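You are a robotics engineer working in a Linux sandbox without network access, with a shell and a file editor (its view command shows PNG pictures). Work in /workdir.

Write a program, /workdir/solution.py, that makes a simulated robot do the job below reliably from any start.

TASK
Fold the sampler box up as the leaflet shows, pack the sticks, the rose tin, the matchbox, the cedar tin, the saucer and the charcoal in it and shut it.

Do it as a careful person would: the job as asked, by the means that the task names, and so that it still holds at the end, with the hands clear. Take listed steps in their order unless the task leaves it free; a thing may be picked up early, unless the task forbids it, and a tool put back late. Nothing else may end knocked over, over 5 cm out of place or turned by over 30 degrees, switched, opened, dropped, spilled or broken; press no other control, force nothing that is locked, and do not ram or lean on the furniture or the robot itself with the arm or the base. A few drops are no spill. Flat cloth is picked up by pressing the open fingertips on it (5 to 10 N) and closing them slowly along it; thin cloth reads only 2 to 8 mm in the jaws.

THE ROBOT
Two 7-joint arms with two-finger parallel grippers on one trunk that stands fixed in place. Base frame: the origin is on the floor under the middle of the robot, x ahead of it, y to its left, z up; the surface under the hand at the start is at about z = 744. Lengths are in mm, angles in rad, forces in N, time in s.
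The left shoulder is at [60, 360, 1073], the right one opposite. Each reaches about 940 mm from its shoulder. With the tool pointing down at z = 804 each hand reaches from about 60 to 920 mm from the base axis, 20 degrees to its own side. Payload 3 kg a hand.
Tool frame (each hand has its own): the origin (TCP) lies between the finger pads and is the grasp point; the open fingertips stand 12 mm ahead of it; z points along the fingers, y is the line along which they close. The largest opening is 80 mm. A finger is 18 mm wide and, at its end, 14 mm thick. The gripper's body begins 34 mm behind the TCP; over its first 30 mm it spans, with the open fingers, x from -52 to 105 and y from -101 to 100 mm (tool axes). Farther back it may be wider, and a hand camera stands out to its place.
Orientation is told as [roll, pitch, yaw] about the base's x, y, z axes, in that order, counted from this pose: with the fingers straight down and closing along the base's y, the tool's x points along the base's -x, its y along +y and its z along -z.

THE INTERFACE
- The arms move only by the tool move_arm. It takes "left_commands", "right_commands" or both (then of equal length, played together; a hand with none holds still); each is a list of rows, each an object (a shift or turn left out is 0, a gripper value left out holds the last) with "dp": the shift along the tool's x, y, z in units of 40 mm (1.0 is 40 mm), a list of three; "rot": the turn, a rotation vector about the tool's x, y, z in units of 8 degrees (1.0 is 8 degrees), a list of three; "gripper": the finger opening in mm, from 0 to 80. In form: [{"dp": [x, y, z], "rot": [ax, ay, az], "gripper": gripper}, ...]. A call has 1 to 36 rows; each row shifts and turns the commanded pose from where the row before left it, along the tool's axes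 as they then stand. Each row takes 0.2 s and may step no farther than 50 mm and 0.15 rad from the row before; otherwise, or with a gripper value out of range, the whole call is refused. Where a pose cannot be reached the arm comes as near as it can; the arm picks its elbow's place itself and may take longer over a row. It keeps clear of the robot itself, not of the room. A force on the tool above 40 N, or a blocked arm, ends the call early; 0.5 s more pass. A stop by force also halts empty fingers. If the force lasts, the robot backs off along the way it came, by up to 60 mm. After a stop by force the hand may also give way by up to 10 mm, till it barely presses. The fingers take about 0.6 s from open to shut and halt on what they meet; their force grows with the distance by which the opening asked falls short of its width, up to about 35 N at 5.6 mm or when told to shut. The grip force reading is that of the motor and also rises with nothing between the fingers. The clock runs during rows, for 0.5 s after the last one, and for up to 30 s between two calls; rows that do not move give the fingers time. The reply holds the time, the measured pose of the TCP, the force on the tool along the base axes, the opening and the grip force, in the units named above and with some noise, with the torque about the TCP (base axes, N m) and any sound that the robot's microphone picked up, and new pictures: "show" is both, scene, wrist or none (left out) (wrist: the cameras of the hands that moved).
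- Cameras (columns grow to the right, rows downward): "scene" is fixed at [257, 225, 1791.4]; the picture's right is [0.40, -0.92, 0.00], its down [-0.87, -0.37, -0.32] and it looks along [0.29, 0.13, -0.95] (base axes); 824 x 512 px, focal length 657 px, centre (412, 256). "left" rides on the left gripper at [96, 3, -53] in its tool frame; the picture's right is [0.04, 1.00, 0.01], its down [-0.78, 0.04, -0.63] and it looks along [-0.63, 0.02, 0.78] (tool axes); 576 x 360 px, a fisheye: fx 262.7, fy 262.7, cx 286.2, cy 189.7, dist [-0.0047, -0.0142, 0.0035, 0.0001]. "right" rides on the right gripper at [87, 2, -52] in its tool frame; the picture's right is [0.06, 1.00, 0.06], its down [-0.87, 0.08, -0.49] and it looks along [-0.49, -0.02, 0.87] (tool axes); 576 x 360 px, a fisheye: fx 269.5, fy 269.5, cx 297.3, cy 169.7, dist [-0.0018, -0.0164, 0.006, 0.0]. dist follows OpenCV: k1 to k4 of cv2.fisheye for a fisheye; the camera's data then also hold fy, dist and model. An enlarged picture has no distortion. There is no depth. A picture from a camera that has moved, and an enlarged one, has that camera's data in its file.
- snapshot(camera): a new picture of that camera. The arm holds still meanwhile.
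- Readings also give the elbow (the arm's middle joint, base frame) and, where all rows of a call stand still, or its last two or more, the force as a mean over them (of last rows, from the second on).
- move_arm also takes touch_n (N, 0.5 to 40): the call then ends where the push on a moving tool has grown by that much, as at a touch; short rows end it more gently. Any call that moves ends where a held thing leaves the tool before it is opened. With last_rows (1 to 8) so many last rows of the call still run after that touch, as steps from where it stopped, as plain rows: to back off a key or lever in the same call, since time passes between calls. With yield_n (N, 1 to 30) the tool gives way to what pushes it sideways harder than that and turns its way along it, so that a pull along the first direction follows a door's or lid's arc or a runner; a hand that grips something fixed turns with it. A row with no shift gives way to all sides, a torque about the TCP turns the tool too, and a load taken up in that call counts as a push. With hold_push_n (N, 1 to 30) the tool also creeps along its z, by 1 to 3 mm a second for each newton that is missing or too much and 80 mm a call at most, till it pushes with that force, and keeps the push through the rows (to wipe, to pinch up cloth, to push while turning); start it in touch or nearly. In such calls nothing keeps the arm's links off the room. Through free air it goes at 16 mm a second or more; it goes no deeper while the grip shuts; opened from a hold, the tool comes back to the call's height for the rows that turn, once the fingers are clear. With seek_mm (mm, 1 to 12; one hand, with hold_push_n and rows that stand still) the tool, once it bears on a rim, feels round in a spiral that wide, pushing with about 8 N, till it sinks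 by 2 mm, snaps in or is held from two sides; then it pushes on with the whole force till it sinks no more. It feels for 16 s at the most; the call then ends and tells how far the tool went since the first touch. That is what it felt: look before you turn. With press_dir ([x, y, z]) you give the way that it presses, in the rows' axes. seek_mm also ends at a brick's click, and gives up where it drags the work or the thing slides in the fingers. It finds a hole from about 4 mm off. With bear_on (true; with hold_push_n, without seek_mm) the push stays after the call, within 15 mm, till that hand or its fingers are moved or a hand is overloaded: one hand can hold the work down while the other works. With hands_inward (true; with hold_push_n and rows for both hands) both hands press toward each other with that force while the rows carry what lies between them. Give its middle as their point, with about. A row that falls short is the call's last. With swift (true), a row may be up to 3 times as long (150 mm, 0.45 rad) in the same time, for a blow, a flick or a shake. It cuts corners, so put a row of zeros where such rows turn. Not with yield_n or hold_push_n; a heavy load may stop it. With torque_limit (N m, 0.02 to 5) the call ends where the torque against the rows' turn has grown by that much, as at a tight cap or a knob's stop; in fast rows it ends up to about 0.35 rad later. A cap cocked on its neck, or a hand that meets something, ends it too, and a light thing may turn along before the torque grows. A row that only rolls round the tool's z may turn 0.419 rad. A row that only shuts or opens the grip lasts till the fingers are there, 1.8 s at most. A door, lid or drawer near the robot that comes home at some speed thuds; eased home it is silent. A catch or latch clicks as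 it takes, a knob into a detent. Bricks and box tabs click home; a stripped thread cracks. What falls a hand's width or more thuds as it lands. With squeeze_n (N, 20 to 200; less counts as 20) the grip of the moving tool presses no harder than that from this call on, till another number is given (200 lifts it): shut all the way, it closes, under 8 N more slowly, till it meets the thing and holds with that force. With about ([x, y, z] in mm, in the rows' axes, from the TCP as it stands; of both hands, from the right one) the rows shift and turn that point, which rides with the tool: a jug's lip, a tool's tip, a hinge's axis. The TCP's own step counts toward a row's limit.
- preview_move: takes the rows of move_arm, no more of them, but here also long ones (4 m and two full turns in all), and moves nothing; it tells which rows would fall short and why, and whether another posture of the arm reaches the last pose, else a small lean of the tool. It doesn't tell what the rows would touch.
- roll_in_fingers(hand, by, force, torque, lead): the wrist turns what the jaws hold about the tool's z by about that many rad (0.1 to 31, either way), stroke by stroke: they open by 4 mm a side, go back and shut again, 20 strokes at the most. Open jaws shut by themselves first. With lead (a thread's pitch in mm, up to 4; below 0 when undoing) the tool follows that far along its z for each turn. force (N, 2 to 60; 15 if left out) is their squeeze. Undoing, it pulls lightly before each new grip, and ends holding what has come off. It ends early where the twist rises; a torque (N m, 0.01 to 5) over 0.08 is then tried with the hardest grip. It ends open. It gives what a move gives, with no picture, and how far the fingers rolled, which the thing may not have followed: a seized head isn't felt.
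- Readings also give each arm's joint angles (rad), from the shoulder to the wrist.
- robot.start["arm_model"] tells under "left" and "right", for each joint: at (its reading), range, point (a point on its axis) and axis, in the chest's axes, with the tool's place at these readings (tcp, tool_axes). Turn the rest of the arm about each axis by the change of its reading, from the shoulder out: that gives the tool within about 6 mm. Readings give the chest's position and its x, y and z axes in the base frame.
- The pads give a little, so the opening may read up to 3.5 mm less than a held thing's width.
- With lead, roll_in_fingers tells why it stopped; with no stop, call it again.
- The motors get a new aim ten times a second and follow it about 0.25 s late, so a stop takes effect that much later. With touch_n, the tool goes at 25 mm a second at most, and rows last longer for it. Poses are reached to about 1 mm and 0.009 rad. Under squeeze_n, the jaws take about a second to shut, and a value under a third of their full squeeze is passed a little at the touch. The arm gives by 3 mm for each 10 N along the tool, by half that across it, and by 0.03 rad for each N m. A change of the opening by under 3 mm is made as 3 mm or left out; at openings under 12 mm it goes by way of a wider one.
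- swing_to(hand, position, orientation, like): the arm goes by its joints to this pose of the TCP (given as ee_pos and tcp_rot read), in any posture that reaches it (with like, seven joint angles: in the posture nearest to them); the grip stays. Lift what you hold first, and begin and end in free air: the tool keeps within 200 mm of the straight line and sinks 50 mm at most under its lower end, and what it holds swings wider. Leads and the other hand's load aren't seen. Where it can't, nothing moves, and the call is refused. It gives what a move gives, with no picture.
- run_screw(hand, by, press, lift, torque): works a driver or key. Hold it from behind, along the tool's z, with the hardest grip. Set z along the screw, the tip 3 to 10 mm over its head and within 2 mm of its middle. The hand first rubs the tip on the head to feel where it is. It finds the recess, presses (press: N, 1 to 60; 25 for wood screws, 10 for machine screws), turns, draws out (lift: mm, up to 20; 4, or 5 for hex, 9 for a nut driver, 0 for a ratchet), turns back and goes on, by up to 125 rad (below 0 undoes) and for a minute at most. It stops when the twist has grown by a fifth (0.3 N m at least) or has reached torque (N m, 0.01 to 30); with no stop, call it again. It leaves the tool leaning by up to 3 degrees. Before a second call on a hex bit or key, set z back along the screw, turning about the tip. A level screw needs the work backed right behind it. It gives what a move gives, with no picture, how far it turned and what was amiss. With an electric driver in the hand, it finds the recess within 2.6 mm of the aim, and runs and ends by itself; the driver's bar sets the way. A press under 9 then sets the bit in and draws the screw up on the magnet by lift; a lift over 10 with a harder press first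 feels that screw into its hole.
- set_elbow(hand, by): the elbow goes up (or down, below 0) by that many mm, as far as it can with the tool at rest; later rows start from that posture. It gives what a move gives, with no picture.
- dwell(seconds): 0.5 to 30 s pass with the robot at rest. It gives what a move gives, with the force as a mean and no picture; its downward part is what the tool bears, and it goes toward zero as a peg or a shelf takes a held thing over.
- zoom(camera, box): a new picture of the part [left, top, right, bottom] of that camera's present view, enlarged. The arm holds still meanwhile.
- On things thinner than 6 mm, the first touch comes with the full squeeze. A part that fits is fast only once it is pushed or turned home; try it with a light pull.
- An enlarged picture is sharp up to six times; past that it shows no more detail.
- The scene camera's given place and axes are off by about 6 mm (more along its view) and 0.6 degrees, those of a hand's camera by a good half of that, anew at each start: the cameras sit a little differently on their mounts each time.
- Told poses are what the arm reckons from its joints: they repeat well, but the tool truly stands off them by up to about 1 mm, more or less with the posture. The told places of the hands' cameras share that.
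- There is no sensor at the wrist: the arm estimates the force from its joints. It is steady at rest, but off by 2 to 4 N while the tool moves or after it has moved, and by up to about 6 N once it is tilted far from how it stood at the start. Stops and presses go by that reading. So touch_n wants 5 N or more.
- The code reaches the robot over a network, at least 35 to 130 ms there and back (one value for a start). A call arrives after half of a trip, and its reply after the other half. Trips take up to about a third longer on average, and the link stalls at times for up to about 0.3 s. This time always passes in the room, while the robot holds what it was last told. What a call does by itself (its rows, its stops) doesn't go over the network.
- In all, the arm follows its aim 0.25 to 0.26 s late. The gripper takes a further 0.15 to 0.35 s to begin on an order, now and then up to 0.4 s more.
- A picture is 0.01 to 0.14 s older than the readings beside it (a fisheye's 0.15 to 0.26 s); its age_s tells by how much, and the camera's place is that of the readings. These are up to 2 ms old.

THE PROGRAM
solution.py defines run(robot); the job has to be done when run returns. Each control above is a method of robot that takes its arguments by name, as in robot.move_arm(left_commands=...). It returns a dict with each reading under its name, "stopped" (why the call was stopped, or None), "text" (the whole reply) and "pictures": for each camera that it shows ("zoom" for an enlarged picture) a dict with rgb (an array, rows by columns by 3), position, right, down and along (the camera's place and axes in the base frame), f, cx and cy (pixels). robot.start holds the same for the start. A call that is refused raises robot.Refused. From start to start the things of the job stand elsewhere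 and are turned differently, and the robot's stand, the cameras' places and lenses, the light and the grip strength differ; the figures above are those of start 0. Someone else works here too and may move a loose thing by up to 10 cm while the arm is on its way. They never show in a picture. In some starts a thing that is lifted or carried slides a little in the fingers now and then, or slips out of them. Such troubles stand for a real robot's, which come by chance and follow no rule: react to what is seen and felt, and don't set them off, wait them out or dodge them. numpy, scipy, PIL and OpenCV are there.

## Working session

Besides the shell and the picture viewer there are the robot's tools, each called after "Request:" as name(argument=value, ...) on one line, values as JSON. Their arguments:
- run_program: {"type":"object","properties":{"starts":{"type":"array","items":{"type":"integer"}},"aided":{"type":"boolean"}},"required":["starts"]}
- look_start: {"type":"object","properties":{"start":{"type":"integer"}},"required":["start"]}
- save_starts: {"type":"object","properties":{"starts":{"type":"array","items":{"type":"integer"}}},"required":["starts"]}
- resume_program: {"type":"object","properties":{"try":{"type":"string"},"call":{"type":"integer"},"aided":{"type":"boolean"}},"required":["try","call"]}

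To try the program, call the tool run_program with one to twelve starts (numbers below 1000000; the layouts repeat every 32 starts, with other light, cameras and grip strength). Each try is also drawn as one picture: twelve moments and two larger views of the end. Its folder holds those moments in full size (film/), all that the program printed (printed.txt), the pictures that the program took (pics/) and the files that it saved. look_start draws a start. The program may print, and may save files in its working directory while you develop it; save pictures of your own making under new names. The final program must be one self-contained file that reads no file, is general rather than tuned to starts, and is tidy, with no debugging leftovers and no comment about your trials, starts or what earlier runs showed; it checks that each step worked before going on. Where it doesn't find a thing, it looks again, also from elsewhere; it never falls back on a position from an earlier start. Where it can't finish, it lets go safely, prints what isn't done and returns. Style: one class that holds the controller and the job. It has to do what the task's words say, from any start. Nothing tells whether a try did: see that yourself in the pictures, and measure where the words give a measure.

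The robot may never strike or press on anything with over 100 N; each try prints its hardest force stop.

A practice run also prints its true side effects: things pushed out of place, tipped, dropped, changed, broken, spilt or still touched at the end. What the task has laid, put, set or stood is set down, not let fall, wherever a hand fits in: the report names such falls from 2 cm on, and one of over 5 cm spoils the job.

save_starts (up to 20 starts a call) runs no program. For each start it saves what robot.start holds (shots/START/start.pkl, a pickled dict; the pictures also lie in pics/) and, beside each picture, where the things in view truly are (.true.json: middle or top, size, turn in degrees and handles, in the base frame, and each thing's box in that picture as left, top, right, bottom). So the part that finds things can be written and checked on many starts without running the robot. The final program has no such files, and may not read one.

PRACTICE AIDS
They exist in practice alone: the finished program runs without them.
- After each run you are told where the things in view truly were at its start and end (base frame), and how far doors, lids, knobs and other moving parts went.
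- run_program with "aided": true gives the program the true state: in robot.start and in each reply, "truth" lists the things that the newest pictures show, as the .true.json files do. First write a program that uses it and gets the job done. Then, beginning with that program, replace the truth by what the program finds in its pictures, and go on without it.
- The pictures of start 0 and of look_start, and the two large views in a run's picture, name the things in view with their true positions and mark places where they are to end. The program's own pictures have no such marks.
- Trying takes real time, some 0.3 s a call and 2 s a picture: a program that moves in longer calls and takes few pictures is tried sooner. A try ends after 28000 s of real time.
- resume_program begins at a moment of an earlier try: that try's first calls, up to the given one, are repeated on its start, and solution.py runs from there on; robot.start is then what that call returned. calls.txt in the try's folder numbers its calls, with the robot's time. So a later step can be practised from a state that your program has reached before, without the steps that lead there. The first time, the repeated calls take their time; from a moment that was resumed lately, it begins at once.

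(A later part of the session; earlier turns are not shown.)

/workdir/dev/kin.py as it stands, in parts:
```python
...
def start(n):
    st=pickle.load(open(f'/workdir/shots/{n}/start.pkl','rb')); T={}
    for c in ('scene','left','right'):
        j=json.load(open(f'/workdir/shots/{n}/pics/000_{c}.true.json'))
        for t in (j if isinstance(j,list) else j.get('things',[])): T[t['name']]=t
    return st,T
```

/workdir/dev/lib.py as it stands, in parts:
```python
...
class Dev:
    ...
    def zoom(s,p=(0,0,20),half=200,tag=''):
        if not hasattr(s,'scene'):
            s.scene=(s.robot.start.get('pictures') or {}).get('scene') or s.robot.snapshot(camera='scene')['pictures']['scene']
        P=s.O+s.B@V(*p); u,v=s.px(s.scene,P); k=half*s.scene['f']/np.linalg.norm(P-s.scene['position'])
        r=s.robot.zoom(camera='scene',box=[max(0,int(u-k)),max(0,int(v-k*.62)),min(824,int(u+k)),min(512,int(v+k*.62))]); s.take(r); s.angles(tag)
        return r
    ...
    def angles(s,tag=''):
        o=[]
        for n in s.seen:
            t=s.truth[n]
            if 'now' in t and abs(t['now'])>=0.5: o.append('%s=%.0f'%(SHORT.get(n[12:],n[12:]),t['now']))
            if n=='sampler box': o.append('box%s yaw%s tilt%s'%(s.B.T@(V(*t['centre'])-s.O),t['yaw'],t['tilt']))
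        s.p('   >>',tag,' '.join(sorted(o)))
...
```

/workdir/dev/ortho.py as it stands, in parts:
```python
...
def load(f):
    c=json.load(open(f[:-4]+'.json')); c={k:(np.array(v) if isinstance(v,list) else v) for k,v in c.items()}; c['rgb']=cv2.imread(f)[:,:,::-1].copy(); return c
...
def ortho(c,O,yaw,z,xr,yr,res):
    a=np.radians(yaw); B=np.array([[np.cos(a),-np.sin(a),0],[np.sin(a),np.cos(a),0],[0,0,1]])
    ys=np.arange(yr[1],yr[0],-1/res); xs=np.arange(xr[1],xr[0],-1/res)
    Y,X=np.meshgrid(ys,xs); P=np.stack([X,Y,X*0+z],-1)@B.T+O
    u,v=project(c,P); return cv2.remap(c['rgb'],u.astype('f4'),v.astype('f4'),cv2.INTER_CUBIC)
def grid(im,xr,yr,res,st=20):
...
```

Request:
run_program(starts=[31], aided=true)

```text
start 31: the program ran to its end; ended at 4 s after 10 calls; force stops 0; side effects: none; picture: runs/062_start31/film.png
truly, at the start (base frame, mm): sampler box middle [558.0, 35.0, 732.0], turned 5.0 degrees; sticks middle [722.0, -431.0, 740.0], turned -89.0 degrees; sampler box inside top [558.0, 37.0, 733.0], turned 5.0 degrees; rose tin middle [697.0, -252.0, 741.0], turned -107.0 degrees; matchbox middle [615.0, -384.0, 738.0], turned -23.0 degrees; cedar tin middle [830.0, -192.0, 741.0], turned 98.0 degrees; saucer middle [598.0, -236.0, 739.0], turned 111.0 degrees; charcoal middle [814.0, -331.0, 740.0], turned 55.0 degrees; box leaflet middle [840.0, 73.0, 863.0], turned -84.0 degrees; sampler box right side middle [669.0, 45.0, 732.0], turned to 0.0 degrees (shut 90.0, open 0.0); sampler box right back ear middle [659.0, 155.0, 732.0], turned to 0.0 degrees (shut 90.0, open 0.0); sampler box back wall middle [549.0, 146.0, 732.0], turned to -0.0 degrees (shut 90.0, open 0.0); sampler box right front ear middle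 [678.0, -67.0, 732.0], turned to -0.0 degrees (shut 90.0, open 0.0); sampler box front wall middle [568.0, -76.0, 732.0], turned to -0.0 degrees (shut 90.0, open 0.0); sampler box wall top middle [570.0, -103.0, 732.0], turned to -0.0 degrees (shut 90.0, open 0.0); sampler box left side middle [447.0, 26.0, 732.0], turned to 0.0 degrees (shut 90.0, open 0.0)
truly, at the end (base frame, mm): sampler box middle [558.0, 35.0, 732.0], turned 5.0 degrees; sticks middle [722.0, -431.0, 740.0], turned -89.0 degrees; sampler box inside top [558.0, 37.0, 733.0], turned 5.0 degrees; rose tin middle [697.0, -252.0, 741.0], turned -107.0 degrees; matchbox middle [615.0, -384.0, 738.0], turned -23.0 degrees; cedar tin middle [830.0, -192.0, 741.0], turned 98.0 degrees; saucer middle [598.0, -236.0, 739.0], turned 111.0 degrees; charcoal middle [814.0, -331.0, 740.0], turned 55.0 degrees; green leaf bowl middle [428.0, 540.0, 745.0], turned -102.0 degrees; yellow leaf bowl middle [520.0, 553.0, 745.0], turned -67.0 degrees; pink leaf bowl middle [605.0, 566.0, 745.0], turned -117.0 degrees; sampler box lid flap middle [531.0, 353.0, 732.0], turned to 0.0 degrees (shut 90.0, open 0.0); sampler box left lid wing middle [439.0, 246.0, 732.0], turned to 0.0 degrees (shut 90.0, open 0.0); sampler box lid middle [540.0, 252.0, 732.0], turned to 0.0 degrees (shut 90.0, open 0.0); sampler box inner wall middle [572.0, -131.0, 732.0], turned to 0.0 degrees (shut 90.0, open 0.0); blue pond dish middle [531.0, 727.0, 745.0], turned -82.0 degrees
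truly, parts that move: sampler box right side turns from 90 (shut) to 0 (open) degrees: 0 at the start, 0 to 0 on the way, 0 at the end; sampler box right back ear turns from 90 (shut) to 0 (open) degrees: 0 at the start, 0 to 0 on the way, 0 at the end; sampler box back wall turns from 90 (shut) to 0 (open) degrees: -0 at the start, -0 to -0 on the way, -0 at the end; sampler box right front ear turns from 90 (shut) to 0 (open) degrees: -0 at the start, -0 to -0 on the way, -0 at the end; sampler box front wall turns from 90 (shut) to 0 (open) degrees: -0 at the start, -0 to -0 on the way, -0 at the end; sampler box wall top turns from 90 (shut) to 0 (open) degrees: -0 at the start, -0 to -0 on the way, -0 at the end; sampler box left side turns from 90 (shut) to 0 (open) degrees: 0 at the start, 0 to 0 on the way, 0 at the end; sampler box lid flap turns from 90 (shut) to 0 (open) degrees: 0 at the start, 0 to 0 on the way, 0 at the end
```

```bash
cd /workdir; tail -1 runs/062_start31/log.txt; cd dev; python3 -c "
from ortho import *
import glob
F=sorted(glob.glob('../runs/062_start31/pics/*zoom.png'))
O=np.array([558,35.3,730.5])
a=ortho(load(F[0]),O,5,3,(-160,160),(-215,70),2.6); b=ortho(load(F[2]),O,5,3,(-160,160),(70,360),2.6)
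cv2.imwrite('../out/a.png',np.hstack([grid(b,(-160,160),(70,360),2.6),grid(a,(-160,160),(-215,70),2.6)])[:,:,::-1])
"
```

```text
[558.  35. 730.] 5.0
```

View /workdir/out/a.png

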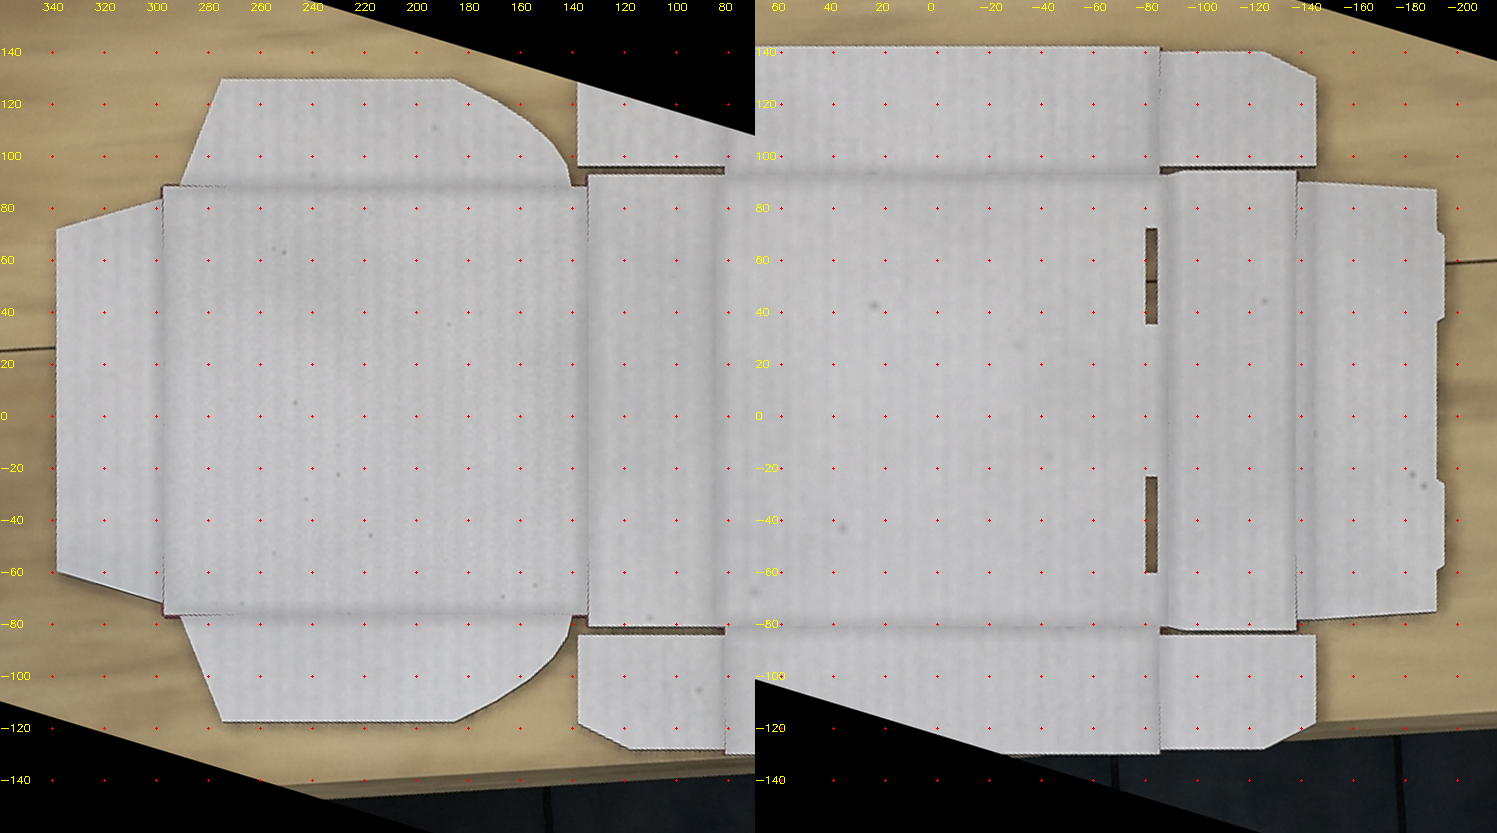

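```bash
mkdir -p /workdir/src; cd /workdir
cat > src/a_model.py <<'E'
"""Folds the sampler box, packs it and shuts it.

Lengths are in mm and angles in degrees, joint angles aside. The box frame has its origin on the
table under the middle of the box's floor, X across the table away from the robot, Y toward the
lid and Z up. "Near" and "far" name the two sides as the robot sees them.
"""
import math

import cv2
import numpy as np
from scipy.optimize import minimize
from scipy.spatial.transform import Rotation

HANDS = ('left', 'right')
DOWN = np.diag([-1.0, 1.0, -1.0])       # tool axes at roll = pitch = yaw = 0
TIP = 12.0                              # fingertips ahead of the TCP
CARD = 3.0                              # thickness of the card


# ---------------------------------------------------------------------------------------------
# Geometry
# ---------------------------------------------------------------------------------------------

def vec(*values):
    return np.array(values, float)


def cos(degrees):
    return math.cos(math.radians(degrees))


def sin(degrees):
    return math.sin(math.radians(degrees))


def turn(axis, degrees):
    """Rotation matrix about a unit axis."""
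    x, y, z = axis
    c, s = cos(degrees), sin(degrees)
    k = 1 - c
    return np.array([[c + x * x * k, x * y * k - z * s, x * z * k + y * s],
                     [y * x * k + z * s, c + y * y * k, y * z * k - x * s],
                     [z * x * k - y * s, z * y * k + x * s, c + z * z * k]])


def rx(degrees):
    return turn((1, 0, 0), degrees)


def ry(degrees):
    return turn((0, 1, 0), degrees)


def rz(degrees):
    return turn((0, 0, 1), degrees)


def rotvec(matrix):
    return Rotation.from_matrix(matrix).as_rotvec()


def rotation(vector):
    return Rotation.from_rotvec(vector).as_matrix()


def wrap(degrees, period=360):
    return (degrees + period / 2) % period - period / 2


def prism(outline, bottom, top):
    """Half spaces (normal, offset) of a convex prism; the first is its top. Always twelve."""
    points = np.array(outline, float)
    planes = [(0, 0, 1, top), (0, 0, -1, -bottom)]
    for a, b in zip(points, np.roll(points, -1, 0)):
        normal = vec(b[1] - a[1], a[0] - b[0]) / np.linalg.norm(b - a)
        normal *= np.sign(normal @ (a - points.mean(0)))
        planes.append((*normal, 0, normal @ a))
    return np.array(planes + planes[-1:] * (12 - len(planes)))


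def block(x0, x1, y0, y1, z0, z1):
    return prism([(x0, y0), (x1, y0), (x1, y1), (x0, y1)], z0, z1)


def placed(planes, position, axes):
    normals = planes[:, :3] @ axes.T
    return np.c_[normals, planes[:, 3] + normals @ position]


def cast(origin, rays, solids):
    """For each ray, the first solid that it meets (-1 for none) and the face through which."""
    first = np.full(len(rays), -1)
    face = np.zeros(len(rays), int)
    depth = np.full(len(rays), np.inf)
    for index, planes in enumerate(solids):
        slope = rays @ planes[:, :3].T + 1e-12
        reach = (planes[:, 3] - planes[:, :3] @ origin) / slope
        entries = np.where(slope < 0, reach, -np.inf)
        entry = entries.max(1)
        hit = (entry < np.where(slope > 0, reach, np.inf).min(1)) & (entry > 0) & (entry < depth)
        first[hit], face[hit], depth[hit] = index, entries[hit].argmax(1), entry[hit]
    return first, face


# ---------------------------------------------------------------------------------------------
# The blank
# ---------------------------------------------------------------------------------------------

def both_sides(half):
    return half + [(-x, y) for x, y in reversed(half)]


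def cut_pattern():
    """name: (parent, a point on the hinge, the way outward from it, outline), parents first."""
    panels = {
        'floor': (None, (0, 0), (0, 1), both_sides([(86.5, -86.5), (86.5, 86.5)])),
        'front wall': ('floor', (0, -86.5), (0, -1), both_sides([(87.8, -135.6), (87.8, -86.5)])),
        'wall top': ('front wall', (0, -135.6), (0, -1), both_sides([(83.7, -142.5), (83.7, -135.6)])),
        'inner wall': ('wall top', (0, -142.5), (0, -1), both_sides([(80.8, -190), (83.7, -142.5)])),
        'back wall': ('floor', (0, 86.5), (0, 1), both_sides([(86.5, 86.5), (86.5, 135.5)])),
        'lid': ('back wall', (0, 135.5), (0, 1), both_sides([(82.2, 135.5), (82.2, 299)])),
        'flap': ('lid', (0, 299), (0, 1), both_sides([(77.5, 299), (65.7, 339.5)])),
    }
    for side, sign in (('near', -1), ('far', 1)):
        for name, parent, hinge, outward, outline in (
                ('side', 'floor', (86.5, 0), (1, 0), [(86.5, -83.2), (135.5, -83.2), (135.5, 83.2), (86.5, 83.2)]),
                ('front ear', side + ' side', (0, -83.2), (0, -1),
                 [(89.6, -83.2), (133.5, -83.2), (133.5, -123.5), (123.5, -143.5), (89.6, -143.5)]),
                ('back ear', side + ' side', (0, 83.2), (0, 1),
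                 [(89.6, 83.2), (133.5, 83.2), (133.5, 120), (123.5, 140), (89.6, 140)]),
                ('wing', 'lid', (82.2, 0), (1, 0),
                 [(82.2, 142), (90.3, 143.5), (98.4, 149), (106.8, 158.5), (115, 171), (123, 186.5),
                  (123, 276.2), (82.2, 292)])):
            panels[f'{side} {name}'] = (parent, (sign * hinge[0], hinge[1]), (sign * outward[0], outward[1]),
                                        [(sign * x, y) for x, y in outline])
    return panels


PANELS = cut_pattern()
HINGES = list(PANELS)[1:]
SLOTS = [[(sign * 29.5, -82.4), (sign * 66, -82.4), (sign * 66, -77.9), (sign * 29.5, -77.9)] for sign in (-1, 1)]
TABS = [[(sign * 30, -190), (sign * 65.3, -190), (sign * 63.5, -193), (sign * 32, -193)] for sign in (-1, 1)]
# Pieces as a camera sees them: (panel, outline, bottom, top, whether the top face is white).
PIECES = ([(name, panel[3], 0, CARD, True) for name, panel in PANELS.items()]
          + [('inner wall', tab, 0, CARD, True) for tab in TABS]
          + [('floor', slot, CARD, CARD + 0.05, False) for slot in SLOTS])
PIECE_SOLIDS = [prism(*piece[1:4]) for piece in PIECES]


def panel_frames(box):
    """Where each panel is in the base frame, for a box state: x, y, z, yaw and the hinge angles."""
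    frames = {'floor': (vec(box['x'], box['y'], box['z']), rz(box['yaw']))}
    for name in HINGES:
        parent, hinge, outward, _ = PANELS[name]
        position, axes = frames[parent]
        pivot = vec(*hinge, CARD / 2)
        fold = turn((outward[1], -outward[0], 0), box[name])
        frames[name] = position + axes @ (pivot - fold @ pivot), axes @ fold
    return frames


def edge_samples(spacing=5.0):
    """Points along all cut edges of the flat blank, with their directions and their pieces."""
    points, directions, pieces = [], [], []
    for index, (_, outline, bottom, top, white) in enumerate(PIECES):
        for z in (top, bottom) if white else (top,):
            corners = np.array([(x, y, z) for x, y in outline])
            for a, b in zip(corners, np.roll(corners, -1, 0)):
                count = int(np.linalg.norm(b - a) / spacing)
                points += [a + (b - a) * (k + 0.5) / count for k in range(count)]
                directions += [(b - a) / np.linalg.norm(b - a)] * count
                pieces += [index] * count
    return np.array(points), np.array(directions), np.array(pieces)


EDGE_POINTS, EDGE_DIRECTIONS, EDGE_PIECES = edge_samples()


def edges_at(box, chosen=slice(None)):
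    """The chosen edge samples and their directions in the base frame."""
    frames = panel_frames(box)
    position = np.array([frames[piece[0]][0] for piece in PIECES])[EDGE_PIECES[chosen]]
    axes = np.array([frames[piece[0]][1] for piece in PIECES])[EDGE_PIECES[chosen]]
    return (position + np.einsum('nij,nj->ni', axes, EDGE_POINTS[chosen]),
            np.einsum('nij,nj->ni', axes, EDGE_DIRECTIONS[chosen]))


def flat_box(x, y, z, yaw):
    return dict(x=x, y=y, z=z, yaw=yaw, **dict.fromkeys(HINGES, 0.0))


E
cat > src/b_vision.py <<'E'
# ---------------------------------------------------------------------------------------------
# Cameras
# ---------------------------------------------------------------------------------------------

def camera_axes(camera):
    return np.array([camera['right'], camera['down'], camera['along']], float).T


def fisheye(camera, angle):
    k = camera['dist']
    return angle * (1 + k[0] * angle ** 2 + k[1] * angle ** 4 + k[2] * angle ** 6 + k[3] * angle ** 8)


def project(camera, points):
    local = (points - camera['position']) @ camera_axes(camera)
    if camera.get('model') == 'fisheye':
        radius = np.maximum(np.linalg.norm(local[..., :2], axis=-1), 1e-9)
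        scale = fisheye(camera, np.minimum(np.arctan2(radius, local[..., 2]), 1.5)) / radius
    else:
        scale = 1 / np.maximum(local[..., 2], 1.0)
    focal = vec(camera['f'], camera.get('fy', camera['f']))
    return vec(camera['cx'], camera['cy']) + focal * local[..., :2] * scale[..., None]


def rays(camera, pixels):
    flat = (pixels - vec(camera['cx'], camera['cy'])) / vec(camera['f'], camera.get('fy', camera['f']))
    radius = np.maximum(np.linalg.norm(flat, axis=-1, keepdims=True), 1e-9)
    angle = np.arctan(radius)
    if camera.get('model') == 'fisheye':
        angle = radius.copy()
        for _ in range(4):
            angle -= fisheye(camera, angle) - radius
    return np.concatenate([flat / radius * np.sin(angle), np.cos(angle)], -1) @ camera_axes(camera).T


def sample(image, pixels):
    """Bilinear lookup at a two-dimensional array of pixels; NaN outside the picture."""
    pixels = np.clip(pixels, -9, 9999).astype(np.float32)
    return cv2.remap(image, pixels[..., 0], pixels[..., 1], cv2.INTER_LINEAR, borderValue=(np.nan,) * 3)


def log_colour(rgb, blur=0.7):
    return np.log(cv2.GaussianBlur(rgb.astype(np.float32), (0, 0), blur) + 8)


def find_blank(camera, height):
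    """Best match (score, box state) for the flat blank's outline anywhere in front of the robot."""
    cell = 3.0
    xs, ys = np.arange(100, 1100, cell), np.arange(-650, 1000, cell)
    grid = np.stack([*np.meshgrid(xs, ys), np.full((len(ys), len(xs)), height)], -1)
    colour = log_colour(camera['rgb'])
    pale = cv2.GaussianBlur(sample(2 * colour[..., 2] - colour[..., 0], project(camera, grid)), (0, 0), 1.0)
    slope = np.nan_to_num(np.stack([cv2.Sobel(pale, -1, 1, 0), cv2.Sobel(pale, -1, 0, 1)], -1) / 8)
    slope = cv2.GaussianBlur(slope / (np.linalg.norm(slope, axis=-1, keepdims=True) + 0.1), (0, 0), 1.0)
    best = (0.0, None)
    middle, half = vec(0, 75), 100
    for yaw in np.arange(-60, 76, 1.5):
        axes = rz(yaw)[:2, :2]
        shape = np.zeros((2 * half + 1, 2 * half + 1), np.float32)
        for panel in PANELS.values():
            cv2.fillPoly(shape, [np.int32(16 * ((panel[3] - middle) @ axes.T / cell + half))], 1.0, shift=4)
        shape = cv2.morphologyEx(shape, cv2.MORPH_CLOSE, np.ones((3, 3)))
        outline = np.stack([cv2.Sobel(shape, -1, 1, 0), cv2.Sobel(shape, -1, 0, 1)], -1)
        scores = cv2.matchTemplate(slope, outline / np.linalg.norm(outline, axis=-1).sum(), cv2.TM_CCORR)
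        _, score, _, (column, row) = cv2.minMaxLoc(scores)
        if score > best[0]:
            best = score, flat_box(*(vec(xs[column + half], ys[row + half]) - axes @ middle), height, yaw)
    return best


E
cat > dev/load.py <<'E'
import glob, pickle, json, time, sys, os
for _f in sorted(glob.glob('/workdir/src/*.py')): exec(compile(open(_f).read(),_f,'exec'))
np.set_printoptions(suppress=True, precision=1, linewidth=200)
def shot(n):
    st=pickle.load(open(f'/workdir/shots/{n}/start.pkl','rb')); T={}
    for c in ('scene','left','right'):
        for t in json.load(open(f'/workdir/shots/{n}/pics/000_{c}.true.json'))['things']: T[t['name']]=t
    return st,T
def loadpic(f):
    c=json.load(open(f[:-4]+'.json')); c={k:(np.array(v) if isinstance(v,list) else v) for k,v in c.items()}; c['rgb']=cv2.imread(f)[:,:,::-1].copy(); return c
def truebox(T):
    b=T['sampler box']; return flat_box(b['centre'][0],b['centre'][1],(b['centre'][2]-1.5+b['foot_top_z'][0]+b['foot_top_z'][1]-3)/3,b['yaw'])
def tile(ims,cols,out='/workdir/out/a.png',W=None):
    if W: ims=[cv2.resize(i,(W,int(i.shape[0]*W/i.shape[1])),interpolation=cv2.INTER_AREA) for i in ims]
    H=max(i.shape[0] for i in ims); Wd=max(i.shape[1] for i in ims); o=[]
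    for i in ims:
        c=np.zeros((H,Wd,3),np.uint8); c[:i.shape[0],:i.shape[1]]=i; o.append(c)
    while len(o)%cols: o.append(o[0]*0)
    cv2.imwrite(out,np.vstack([np.hstack(o[i:i+cols]) for i in range(0,len(o),cols)])[:,:,::-1])
E
cat > dev/t_find.py <<'E'
from load import *
for n in range(32):
    st,T=shot(n); t=time.time(); s,b=find_blank(st['pictures']['scene'],742); tb=truebox(T)
    o=[]
    for h in HANDS:
        s2,b2=find_blank(st['pictures'][h],742); o.append('%.2f %s'%(s2,vec(*[b2[k]-tb[k] for k in ('x','y','yaw')]).round()))
    print(n,'%.2f'%s,vec(*[b[k]-tb[k] for k in ('x','y','z','yaw')]),'%.1fs'%(time.time()-t),o)
E
cd dev; python3 t_find.py
```

```text
0 0.44 [-7.  -4.8 -1.8  0. ] 2.6s ['0.42 [-4.  7.  0.]', '0.21 [2. 4. 0.]']
1 0.38 [-8.2  9.4  7.8 -1. ] 2.6s ['0.49 [-5. -3. -1.]', '0.30 [-3. -5.  0.]']
2 0.59 [11.9 -3.  -2.8  0. ] 2.6s ['0.53 [ 6. -0.  0.]', '0.32 [-3.  6.  0.]']
3 0.46 [-8.9 14.1 10.8 -1. ] 2.6s ['0.33 [-9.  2. -1.]', '0.27 [-3. -4. -1.]']
4 0.66 [ 3.8 -4.9 -3.2  0.5] 2.6s ['0.51 [7. 4. 0.]', '0.50 [4. 1. 0.]']
5 0.57 [-2.2 -3.4 -1.2  0.5] 2.6s ['0.53 [7. 9. 0.]', '0.44 [-1.  5. -1.]']
6 0.64 [26.9 -0.9 -1.2  1. ] 2.5s ['0.30 [ 1.  2. -0.]', '0.40 [ 7. 11. -0.]']
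7 0.66 [ 5.7  1.3 -2.2  1.5] 2.6s ['0.39 [4. 4. 0.]', '0.26 [1. 4. 0.]']
8 0.65 [-6.7 -5.9  3.8  0.5] 2.6s ['0.65 [-7. -3.  0.]', '0.24 [2. 0. 0.]']
9 0.60 [-7.2  7.6 -3.2 -0.5] 2.6s ['0.45 [ 2. -1. -0.]', '0.38 [ 8.  8. -0.]']
10 0.61 [-9.5  0.1 -4.8 -0.5] 2.6s ['0.39 [-1.  6. -0.]', '0.44 [ 7. -0.  1.]']
11 0.63 [41.  13.   9.8  1.5] 2.6s ['0.63 [-3. -2.  0.]', '0.54 [-3. -2.  0.]']
12 0.64 [ 9.5 -6.5  0.8  0. ] 2.6s ['0.49 [0. 2. 0.]', '0.59 [0. 2. 0.]']
13 0.62 [19.8 -9.6  0.2  0. ] 2.7s ['0.36 [ 2. -4.  0.]', '0.45 [-1.  5.  0.]']
14 0.56 [-1.3  5.9  4.8  0. ] 2.5s ['0.54 [-6. -3. -2.]', '0.45 [-4.  3.  0.]']
15 0.61 [ 7.6 -0.4  1.2  0. ] 2.6s ['0.27 [ 2. -3.  0.]', '0.41 [-4. -3.  0.]']
16 0.62 [-3.8  9.7  7.8  0. ] 2.6s ['0.37 [-4.  4.  0.]', '0.49 [-1.  1.  0.]']
17 0.58 [-3.   4.   9.8 -0.5] 2.6s ['0.42 [-1.  7.  1.]', '0.42 [-6.  1. -0.]']
18 0.56 [ 5.8  7.4 -4.8 -1. ] 2.5s ['0.36 [5. 2. 0.]', '0.46 [ 6.  4. -1.]']
19 0.42 [-16.4  17.6   4.2   0. ] 2.6s ['0.63 [2. 6. 0.]', '0.47 [2. 6. 0.]']
20 0.63 [15.5 -1.9 -6.8  0.5] 2.5s ['0.61 [7. 1. 0.]', '0.39 [-2. 13.  0.]']
21 0.63 [ 2.1  6.2 -3.8 -0.5] 2.5s ['0.62 [-2.  6.  1.]', '0.40 [ 2.  6. -0.]']
22 0.62 [ 9.   4.  -1.2  1. ] 2.6s ['0.36 [ 0. -2.  1.]', '0.24 [-1. 18. -0.]']
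23 0.60 [-4.9  0.1 -0.2  0. ] 2.5s ['0.35 [ 1. -3.  0.]', '0.36 [ 7. 12.  0.]']
24 0.57 [-2.5 17.   1.8  0. ] 2.5s ['0.31 [4. 2. 0.]', '0.41 [4. 8. 0.]']
25 0.64 [  9.1 -14.8  -0.8  -0.5] 2.5s ['0.50 [ 3. -3. -0.]', '0.38 [ 0.  0. -0.]']
26 0.59 [ 11.  -10.   -5.2  -0.5] 2.6s ['0.48 [ 2. -4. -0.]', '0.52 [ 8. 17. -0.]']
27 0.57 [16.2 25.6 -6.8  0.5] 2.6s ['0.34 [ 5.  8. -1.]', '0.51 [ 5. 14. -1.]']
28 0.56 [-7.5  8.   3.8  0. ] 2.5s ['0.28 [-8.  5.  0.]', '0.30 [-4. -1.  0.]']
29 0.64 [ -5.  -13.    2.8   0.5] 2.5s ['0.43 [1. 2. 0.]', '0.44 [-2.  5.  0.]']
30 0.65 [-7.9 -0.8  8.2  0.5] 2.6s ['0.46 [1. 2. 0.]', '0.25 [131. -17. -34.]']
31 0.40 [ 3.9 -0.8 11.8 -0.5] 2.6s ['0.26 [-5. -1. -0.]', '0.29 [ -6. -10.   1.]']
```

```bash
cd /workdir/dev; cat > t_col.py <<'E'
from load import *
F=['042_start19','043_start19','044_start19','048_start19','060_start19','061_start19']
ims=[]
for r in F:
    L=sorted(glob.glob(f'../runs/{r}/pics/*left.png')+glob.glob(f'../runs/{r}/pics/*right.png')); c=loadpic(L[len(L)//2]); print(L[len(L)//2])
    l=log_colour(c['rgb']); a=l[...,0]-l[...,1]; b=l[...,1]-l[...,2]
    f=lambda x,lo,hi:cv2.applyColorMap(np.uint8(np.clip((x-lo)/(hi-lo),0,1)*255),cv2.COLORMAP_JET)[:,:,::-1]
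    ims+=[c['rgb'],f(a,-.2,.8),f(b,-.3,.7)]
tile(ims[:15],3,W=500)
E
python3 t_col.py
```

```text
../runs/042_start19/pics/076_right.png
../runs/043_start19/pics/106_right.png
../runs/044_start19/pics/148_left.png
../runs/048_start19/pics/201_left.png
../runs/060_start19/pics/282_left.png
../runs/061_start19/pics/291_left.png
```

View /workdir/out/a.png

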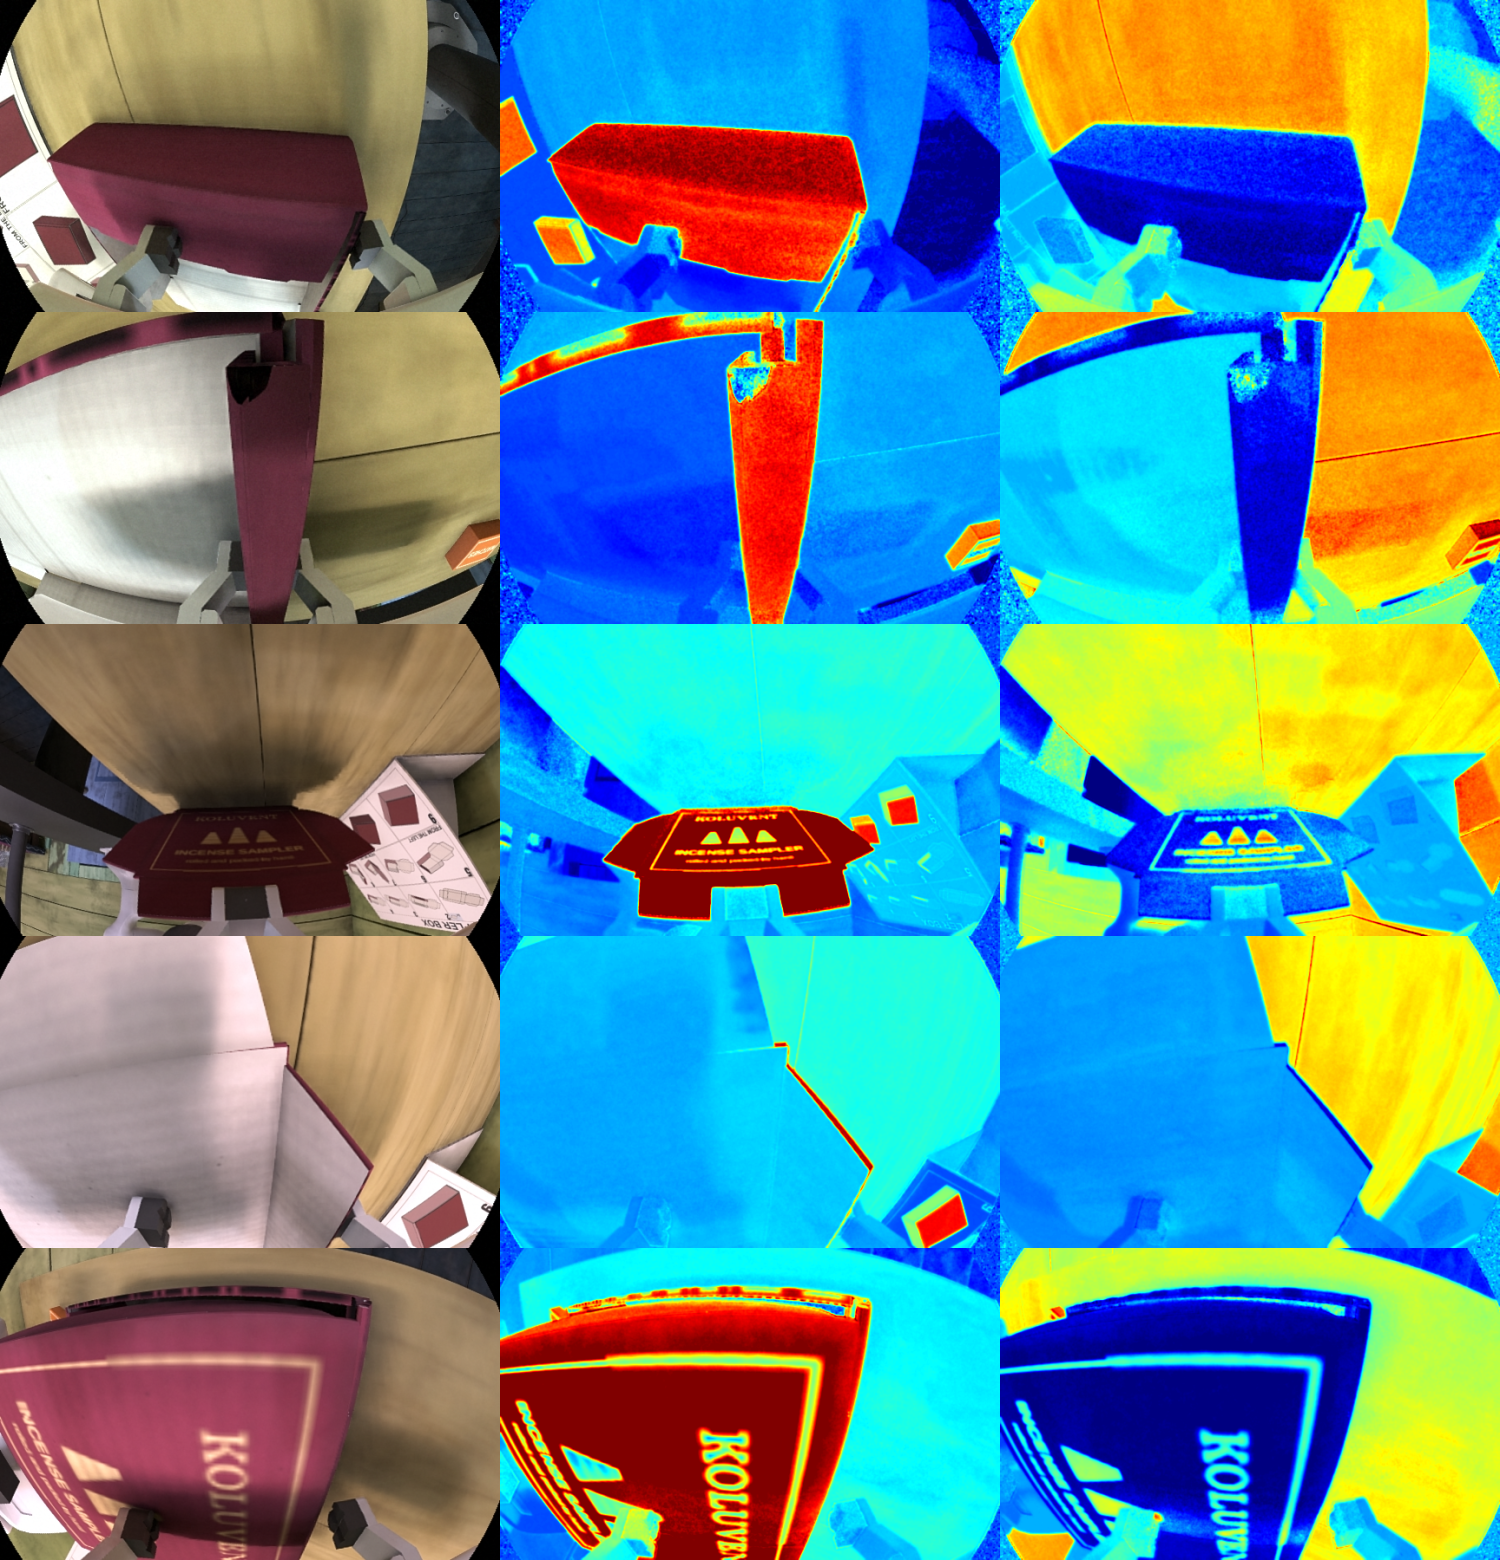

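```bash
cd /workdir; python3 - <<'E'
s=open('src/b_vision.py').read()
s=s.replace("    return vec(camera['cx'], camera['cy']) + focal","    return vec(camera['cx'], camera['cy']) - 0.5 + focal").replace("flat = (pixels - vec(","flat = (pixels + 0.5 - vec(")
s+='''def corrected(camera, error):
    """The camera shifted by error[:3] and turned by error[3:], both in its own axes."""
    axes = camera_axes(camera)
    right, down, along = (axes @ rotation(np.radians(error[3:]))).T
    return dict(camera, position=camera['position'] + axes @ error[:3], right=right, down=down, along=along)


def tint_of(colour):
    """Red over green and green over blue, in logarithms: the same in light and in shade."""
    return colour[..., :2] - colour[..., 1:]


def card_tint(camera, box):
    """The tint that the flat blank has in this camera, which serves as its white."""
    origin, axes = panel_frames(box)['floor']
    grid = np.stack(np.meshgrid(np.arange(-60, 61, 6), np.arange(-160, 300, 6), [CARD]), -1)[:, :, 0]
    return np.nanmedian(tint_of(sample(log_colour(camera['rgb']), project(camera, origin + grid @ axes.T))), (0, 1))


def ramp(value, low, high):
    return np.clip((value - low) / (high - low), 0, 1)


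def materials(rgb, white):
    """How much each pixel looks like the card's white inside, its red outside, and wood."""
    colour = log_colour(rgb)
    tint = tint_of(colour) - white
    red, yellow = tint[..., 0], tint[..., 1]
    lit = ramp(colour[..., 1], math.log(45), math.log(70))
    return np.stack([lit * ramp(np.hypot(red, yellow), 0.27, 0.14),
                     ramp(red - yellow, 0.3, 0.55) * ramp(red, 0.15, 0.3),
                     ramp(yellow, 0.14, 0.27) * ramp(abs(red - 0.14), 0.25, 0.15)], -1).astype(np.float32)


def expected_edges(camera, box, blockers):
    """Edge samples at which white or red should end in this picture.

    Gives their numbers, pixels, normals (out of that colour) and materials (0 white, 1 red).
    """
    points, directions = edges_at(box)
    pixels = project(camera, points)
    tangents = project(camera, points + directions) - pixels
    lengths = np.linalg.norm(tangents, axis=1)
    height, width = camera['rgb'].shape[:2]
    sight = points - camera['position']
    distance = np.linalg.norm(sight, axis=1)
    ids = np.flatnonzero((pixels > 6).all(1) & (pixels < (width - 6, height - 6)).all(1)
                         & (sight @ camera['along'] > cos(60) * distance) & (lengths * distance > 0.3 * camera['f']))
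    pixels, normals = pixels[ids], tangents[ids, ::-1] * (1, -1) / lengths[ids, None]
    frames = panel_frames(box)
    solids = [placed(solid, *frames[piece[0]]) for solid, piece in zip(PIECE_SOLIDS, PIECES)]
    probes = pixels[:, None] + vec(-3, -0.3, 0.3, 3)[:, None] * normals[:, None]
    first, face = (a.reshape(-1, 4) for a in cast(camera['position'], rays(camera, probes).reshape(-1, 3),
                                                  solids + blockers))
    card = np.isin(first, [k for k, piece in enumerate(PIECES) if piece[4]])
    visible = (first[:, 1:3] == EDGE_PIECES[ids, None]).any(1) & (first < len(PIECES)).all(1)
    found = []
    for material, shown in enumerate((card & (face == 0), card & (face > 0))):
        for sign, pattern in ((1, (1, 1, 0, 0)), (-1, (0, 0, 1, 1))):
            keep = visible & (shown == pattern).all(1)
            found.append((ids[keep], pixels[keep], sign * normals[keep], np.full(keep.sum(), material)))
    return [np.concatenate(column) for column in zip(*found)]


def seek_edges(view, pixels, normals, kinds, reach):
    """How far along its normal each expected edge really is, in pixels; NaN where it isn't found."""
    if not len(pixels):
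        return np.zeros(0)
    steps = np.arange(-math.ceil(reach.max()) - 4, math.ceil(reach.max()) + 5)
    line = pixels[:, None] + steps[:, None] * normals[:, None]
    rows = np.arange(len(pixels))
    shown = sample(view['materials'], line)[rows, :, kinds]
    inside = (shown[:, 1:-7] + shown[:, 2:-6] + shown[:, 3:-5]) / 3
    outside = (shown[:, 5:-3] + shown[:, 6:-2] + shown[:, 7:-1]) / 3
    offsets = steps[4:-4] / reach[:, None]
    contrast = np.nan_to_num(inside - outside) * (abs(offsets) <= 1)
    coarse = (contrast * (1 - 0.3 * offsets ** 2)).argmax(1)
    brightness = np.nan_to_num(sample(view['brightness'], line)) * np.where(kinds, -1, 1)[:, None]
    near = coarse[:, None] + np.arange(2, 6)
    fall = np.maximum(brightness[rows[:, None], near] - brightness[rows[:, None], near + 1], 0.5) ** 2
    fine = (fall * (steps[near] + 0.5)).sum(1) / fall.sum(1)
    return np.where(contrast[rows, coarse] > 0.45, fine, np.nan)


def fit_box(views, box, slack, errors, camera_slack=None, reaches=(14, 9, 6, 4, 2.5, 2)):
    """Adjusts the box state, and the errors of the cameras in camera_slack, to the views.

    slack tells how far each named part of the state may be off. Returns the state, the errors,
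    the share of the expected edges that were found, and how far each part may still be off.
    """
    camera_slack = camera_slack or {}
    names = list(slack)
    spread = np.concatenate([[slack[name] for name in names], *camera_slack.values()])

    def unpack(change):
        state = dict(box, **{name: box[name] + step for name, step in zip(names, change)})
        steps = dict(zip(camera_slack, change[len(names):].reshape(-1, 6)))
        return state, {name: error + steps.get(name, 0) for name, error in errors.items()}

    def misses(change, matches):
        state, mounts = unpack(change)
        return np.concatenate([((project(corrected(view, mounts[view['name']]), edges_at(state, ids)[0]) - goals)
                                * normals).sum(1) / unit for view, ids, goals, normals, unit in matches])

    change = np.zeros(len(spread))
    prior = np.diag(spread ** -2.0)
    for reach in reaches:
        state, mounts = unpack(change)
        matches, expected = [], 0
        for view in views:
            camera = corrected(view, mounts[view['name']])
            ids, pixels, normals, kinds = expected_edges(camera, state, view['blockers'])
            unit = np.maximum(camera['f'] / np.linalg.norm(edges_at(state, ids)[0] - camera['position'], axis=1), 1.0)
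            offsets = seek_edges(view, pixels, normals, kinds, reach * unit)
            keep = np.isfinite(offsets)
            matches.append((view, ids[keep], (pixels + offsets[:, None] * normals)[keep], normals[keep], unit[keep]))
            expected += len(ids)
        miss = misses(change, matches)
        slopes = np.stack([(misses(change + 0.01 * step, matches) - miss) / 0.01 for step in np.eye(len(change))], 1)
        for _ in range(6):
            weights = 0.5 / (1 + (miss / (0.3 * reach)) ** 2)
            stiffness = slopes.T @ (weights[:, None] * slopes) + prior
            step = -np.linalg.solve(stiffness, slopes.T @ (weights * miss) + prior @ change)
            change, miss = change + step, miss + slopes @ step
    doubt = dict(zip(names, np.sqrt(np.diag(np.linalg.inv(stiffness)))))
    return *unpack(change), (abs(miss) < 1.2).sum() / max(expected, 30), doubt


def find_table_edge(cameras, box):
    """The table's near edge: a point on it, and the yaw of the way from it across the table."""
    origin, axes = panel_frames(box)['floor']
    across, along = np.meshgrid(np.arange(-300, -40, 2.0), np.arange(-450, 520, 8.0))
    best = (0.0, None, None)
    for skew in np.arange(-45, 45.1, 0.5):
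        points = np.stack([across, along, 0 * across], -1) @ rz(skew).T
        covered = (abs(points[..., 0]) < 143) & (points[..., 1] > -200) & (points[..., 1] < 347)
        score = 0
        for camera in cameras:
            wood = sample(camera['materials'], project(camera, origin + points @ axes.T))[..., 2]
            wood[covered] = np.nan
            score = score + np.nansum(wood[:, 24:] * wood[:, 14:-10] * (1 - wood[:, 10:-14]) * (1 - wood[:, :-24]), 0)
        if score.max() > best[0]:
            best = score.max(), origin + axes @ rz(skew) @ vec(across[0, score.argmax() + 12], 0, 0), box['yaw'] + skew
    return best


'''
open('src/b_vision.py','w').write(s)
E
cat >> dev/load.py <<'E'
def mkview(c,name,white,blockers=()):
    return dict(c,name=name,materials=materials(c['rgb'],white),brightness=c['rgb'][...,1:].astype(np.float32).mean(2),blockers=list(blockers))
def draw(view,box,err,k=2):
    cam=corrected(view,err); im=cv2.resize(view['rgb'],None,fx=k,fy=k,interpolation=cv2.INTER_CUBIC)
    ids,px,nr,kind=expected_edges(cam,box,view['blockers']); off=seek_edges(view,px,nr,kind,np.full(len(px),3.))
    for p,o,q in zip(px,off,kind): cv2.circle(im,tuple(np.int32(((p+.5)*k-.5)*16).tolist()),24,((0,255,0) if not q else (0,255,255)) if abs(o)<2 else (0,0,255),-1,shift=4)
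    return im
E
cat > dev/t_edge.py <<'E'
from load import *
out={}
for n in range(32):
    st,T=shot(n); tb=truebox(T); t=time.time()
    V=[mkview(st['pictures'][h],h,card_tint(st['pictures'][h],tb)) for h in HANDS+('scene',)]
    E={v['name']:np.zeros(6) for v in V}
    b,E,share,dbt=fit_box(V,tb,{},E,{h:vec(4,4,4,.5,.5,.5)*(2 if h=='scene' else 1) for h in E},reaches=(40,25,14,9,6,4,2.5,2))
    t1=time.time()-t
    R=[find_table_edge([corrected(v,E[v['name']])],tb) for v in V]
    s,p,yaw=find_table_edge([corrected(v,E[v['name']]) for v in V[:2]],tb); O=vec(tb['x'],tb['y'],tb['z'])
    out[n]=(p,yaw,E)
    print(n,'%.2f'%share,'%.1fs'%t1,E['left'],'d %.0f yaw %.1f robot %.0f'%(np.linalg.norm(p-O),yaw,p@rz(yaw)[:,0]),[(round(s),round(np.linalg.norm(p-O)),float(y)) for s,p,y in R if p is not None])
pickle.dump(out,open('edges.pkl','wb'))
E
cd dev; python3 t_edge.py
```

```text
0 0.70 0.6s [-3.3  3.1 -0.1 -0.3 -0.4  0. ] d 142 yaw 35.0 robot 468 [(6, 142, 35.0), (9, 144, 35.5), (4, 218, 10.0)]
1 0.18 0.7s [ 2.5  5.5  8.6 -0.7  0.4  0.2] d 74 yaw 3.0 robot 572 [(16, 88, 5.5), (15, 84, 4.0), (17, 82, 5.5)]
2 0.97 0.6s [ 1.3 -2.7 -5.5  0.  -0.4  0.5] d 146 yaw 7.5 robot 394 [(35, 146, 7.5), (46, 150, 8.0), (24, 154, 7.0)]
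3 0.92 0.6s [ 0.8  0.5  7.8 -0.3 -0.4 -0.2] d 166 yaw 18.5 robot 229 [(6, 66, 36.0), (7, 166, 18.5), (22, 136, -8.5)]
4 0.91 0.7s [-0.6 -2.7 -5.5 -0.  -0.5 -0.1] d 172 yaw 14.5 robot 508 [(34, 150, 14.0), (38, 172, 14.5), (53, 156, 14.5)]
5 0.61 0.7s [-4.5 -2.  -6.3  0.1 -0.5 -0. ] d 156 yaw 19.0 robot 436 [(14, 150, 18.0), (13, 106, 16.0), (13, 218, 13.0)]
6 0.94 0.5s [ 0.5  1.  -3.3  0.  -0.1 -0.2] d 142 yaw -7.5 robot 379 [(9, 234, 29.5), (31, 142, -7.5), (28, 224, 6.0)]
7 0.93 0.6s [-0.7 -2.8 -0.   0.1 -0.5  0. ] d 134 yaw 8.5 robot 496 [(23, 270, 32.5), (32, 138, 9.0), (68, 220, 26.0)]
8 0.90 0.6s [ 1.3  5.5  4.9  0.1 -0.1  0.3] d 120 yaw 3.5 robot 412 [(20, 124, 3.0), (6, 112, 2.5), (40, 220, 22.5)]
9 0.88 0.7s [ 2.2  0.7  1.9  0.2  0.2 -0.1] d 162 yaw -8.0 robot 362 [(15, 104, 28.5), (52, 164, -7.5), (50, 166, -8.0)]
10 0.91 0.7s [ 0.7  0.1 -0.6 -0.1 -0.3 -0.1] d 110 yaw -9.5 robot 315 [(15, 108, -9.5), (8, 114, -8.5), (31, 122, -9.0)]
11 0.96 0.7s [ 2.1  2.3  3.2  0.4 -0.   0.2] d 170 yaw 2.5 robot 450 [(84, 168, 3.0), (39, 176, 3.0), (75, 170, 3.0)]
12 0.91 0.7s [-0.3 -0.5  6.3  0.3 -0.2  0.1] d 266 yaw -39.5 robot 214 [(5, 270, -40.0), (7, 262, -39.0), (7, 142, -13.0)]
13 0.77 0.6s [ 2.2 -0.3 -6.   0.1 -0.3  0.2] d 218 yaw 39.0 robot 231 [(4, 66, 4.5), (4, 224, 43.0), (12, 180, 4.0)]
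14 0.84 0.7s [ 2.6 -0.7  0.1 -0.2 -0.1 -0.7] d 178 yaw 2.0 robot 472 [(33, 178, 2.0), (17, 178, 2.0), (16, 202, 14.0)]
15 0.30 0.6s [ 1.6  0.4 -4.5  0.1  0.2  0.1] d 272 yaw 36.5 robot 153 [(5, 274, 33.0), (4, 250, 33.0), (15, 152, 21.5)]
16 0.93 0.7s [-1.6 -0.5 -1.4  0.1 -0.1  0.3] d 132 yaw 9.0 robot 414 [(9, 136, 10.0), (6, 126, 7.5), (10, 138, 9.5)]
17 0.91 0.7s [-4.9  1.8 -2.3  0.  -0.4 -0. ] d 140 yaw 6.0 robot 399 [(22, 140, 6.0), (31, 142, 6.5), (42, 144, 6.5)]
18 0.81 0.6s [-1.1  0.3 -6.   0.2  0.  -0.2] d 132 yaw 11.5 robot 315 [(6, 138, 12.5), (7, 128, 11.5), (6, 178, 35.5)]
19 0.97 0.7s [-3.5 -0.7 -2.1  0.1 -0.2 -0.4] d 152 yaw -5.0 robot 384 [(54, 154, -5.5), (38, 154, -4.5), (35, 260, 15.0)]
20 0.91 0.7s [ 3.4 -0.3 -3.3  0.1 -0.3 -0. ] d 166 yaw 2.5 robot 396 [(60, 164, 2.5), (56, 168, 3.0), (39, 176, 2.5)]
21 0.89 0.8s [-0.6  4.2  1.8 -0.2 -0.5  0.2] d 174 yaw -9.0 robot 456 [(43, 174, -9.5), (50, 174, -9.0), (12, 276, -16.5)]
22 0.45 0.6s [-0.1  0.8  1.2  0.  -0.1  0.3] d 66 yaw 34.5 robot 532 [(10, 102, 13.5), (5, 68, 35.0), (7, 150, 50.5)]
23 0.18 0.6s [ 0.8 -1.4 -1.3  0.2  0.1  0.4] d 66 yaw 1.5 robot 450 [(7, 96, -5.0), (5, 76, 3.0), (25, 270, 5.5)]
24 0.89 0.6s [-0.5 -3.5 -1.5  0.3 -0.1 -0.2] d 270 yaw 38.0 robot 185 [(13, 262, 36.5), (5, 276, 39.5), (7, 208, 24.0)]
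25 0.91 0.7s [-0.4 -0.1 -3.4  0.2  0.4 -0.4] d 138 yaw 1.5 robot 291 [(26, 138, 1.5), (10, 144, 4.0), (38, 142, 1.5)]
26 0.59 0.8s [-0.3  0.8 -8.7 -0.   0.2  0.3] d 146 yaw 0.5 robot 290 [(10, 146, 0.5), (4, 276, 32.0), (7, 276, 37.0)]
27 0.92 0.7s [-3.  -1.9 -2.9  0.2  0.4 -0.4] d 146 yaw -8.5 robot 395 [(13, 238, 32.5), (32, 146, -8.5), (17, 156, -9.5)]
28 0.87 0.6s [ 0.3  3.2 -6.5  0.   0.  -0.6] d 148 yaw 11.5 robot 385 [(6, 68, 47.5), (18, 148, 11.5), (14, 154, 11.0)]
29 0.94 0.7s [-1.1 -1.5  1.4  0.3 -0.3  0.4] d 158 yaw -7.0 robot 424 [(17, 154, -6.5), (27, 168, -5.0), (41, 182, -7.0)]
30 0.91 0.6s [-0.5 -5.9  5.7  0.2 -0.4  0.1] d 174 yaw 40.0 robot 213 [(6, 274, -38.0), (5, 174, 40.0), (7, 150, 28.0)]
31 0.78 0.6s [-2.5  0.9 -2.1  0.  -0.3 -0.2] d 138 yaw 8.5 robot 419 [(11, 276, 30.0), (31, 138, 8.5), (19, 132, 7.5)]
```

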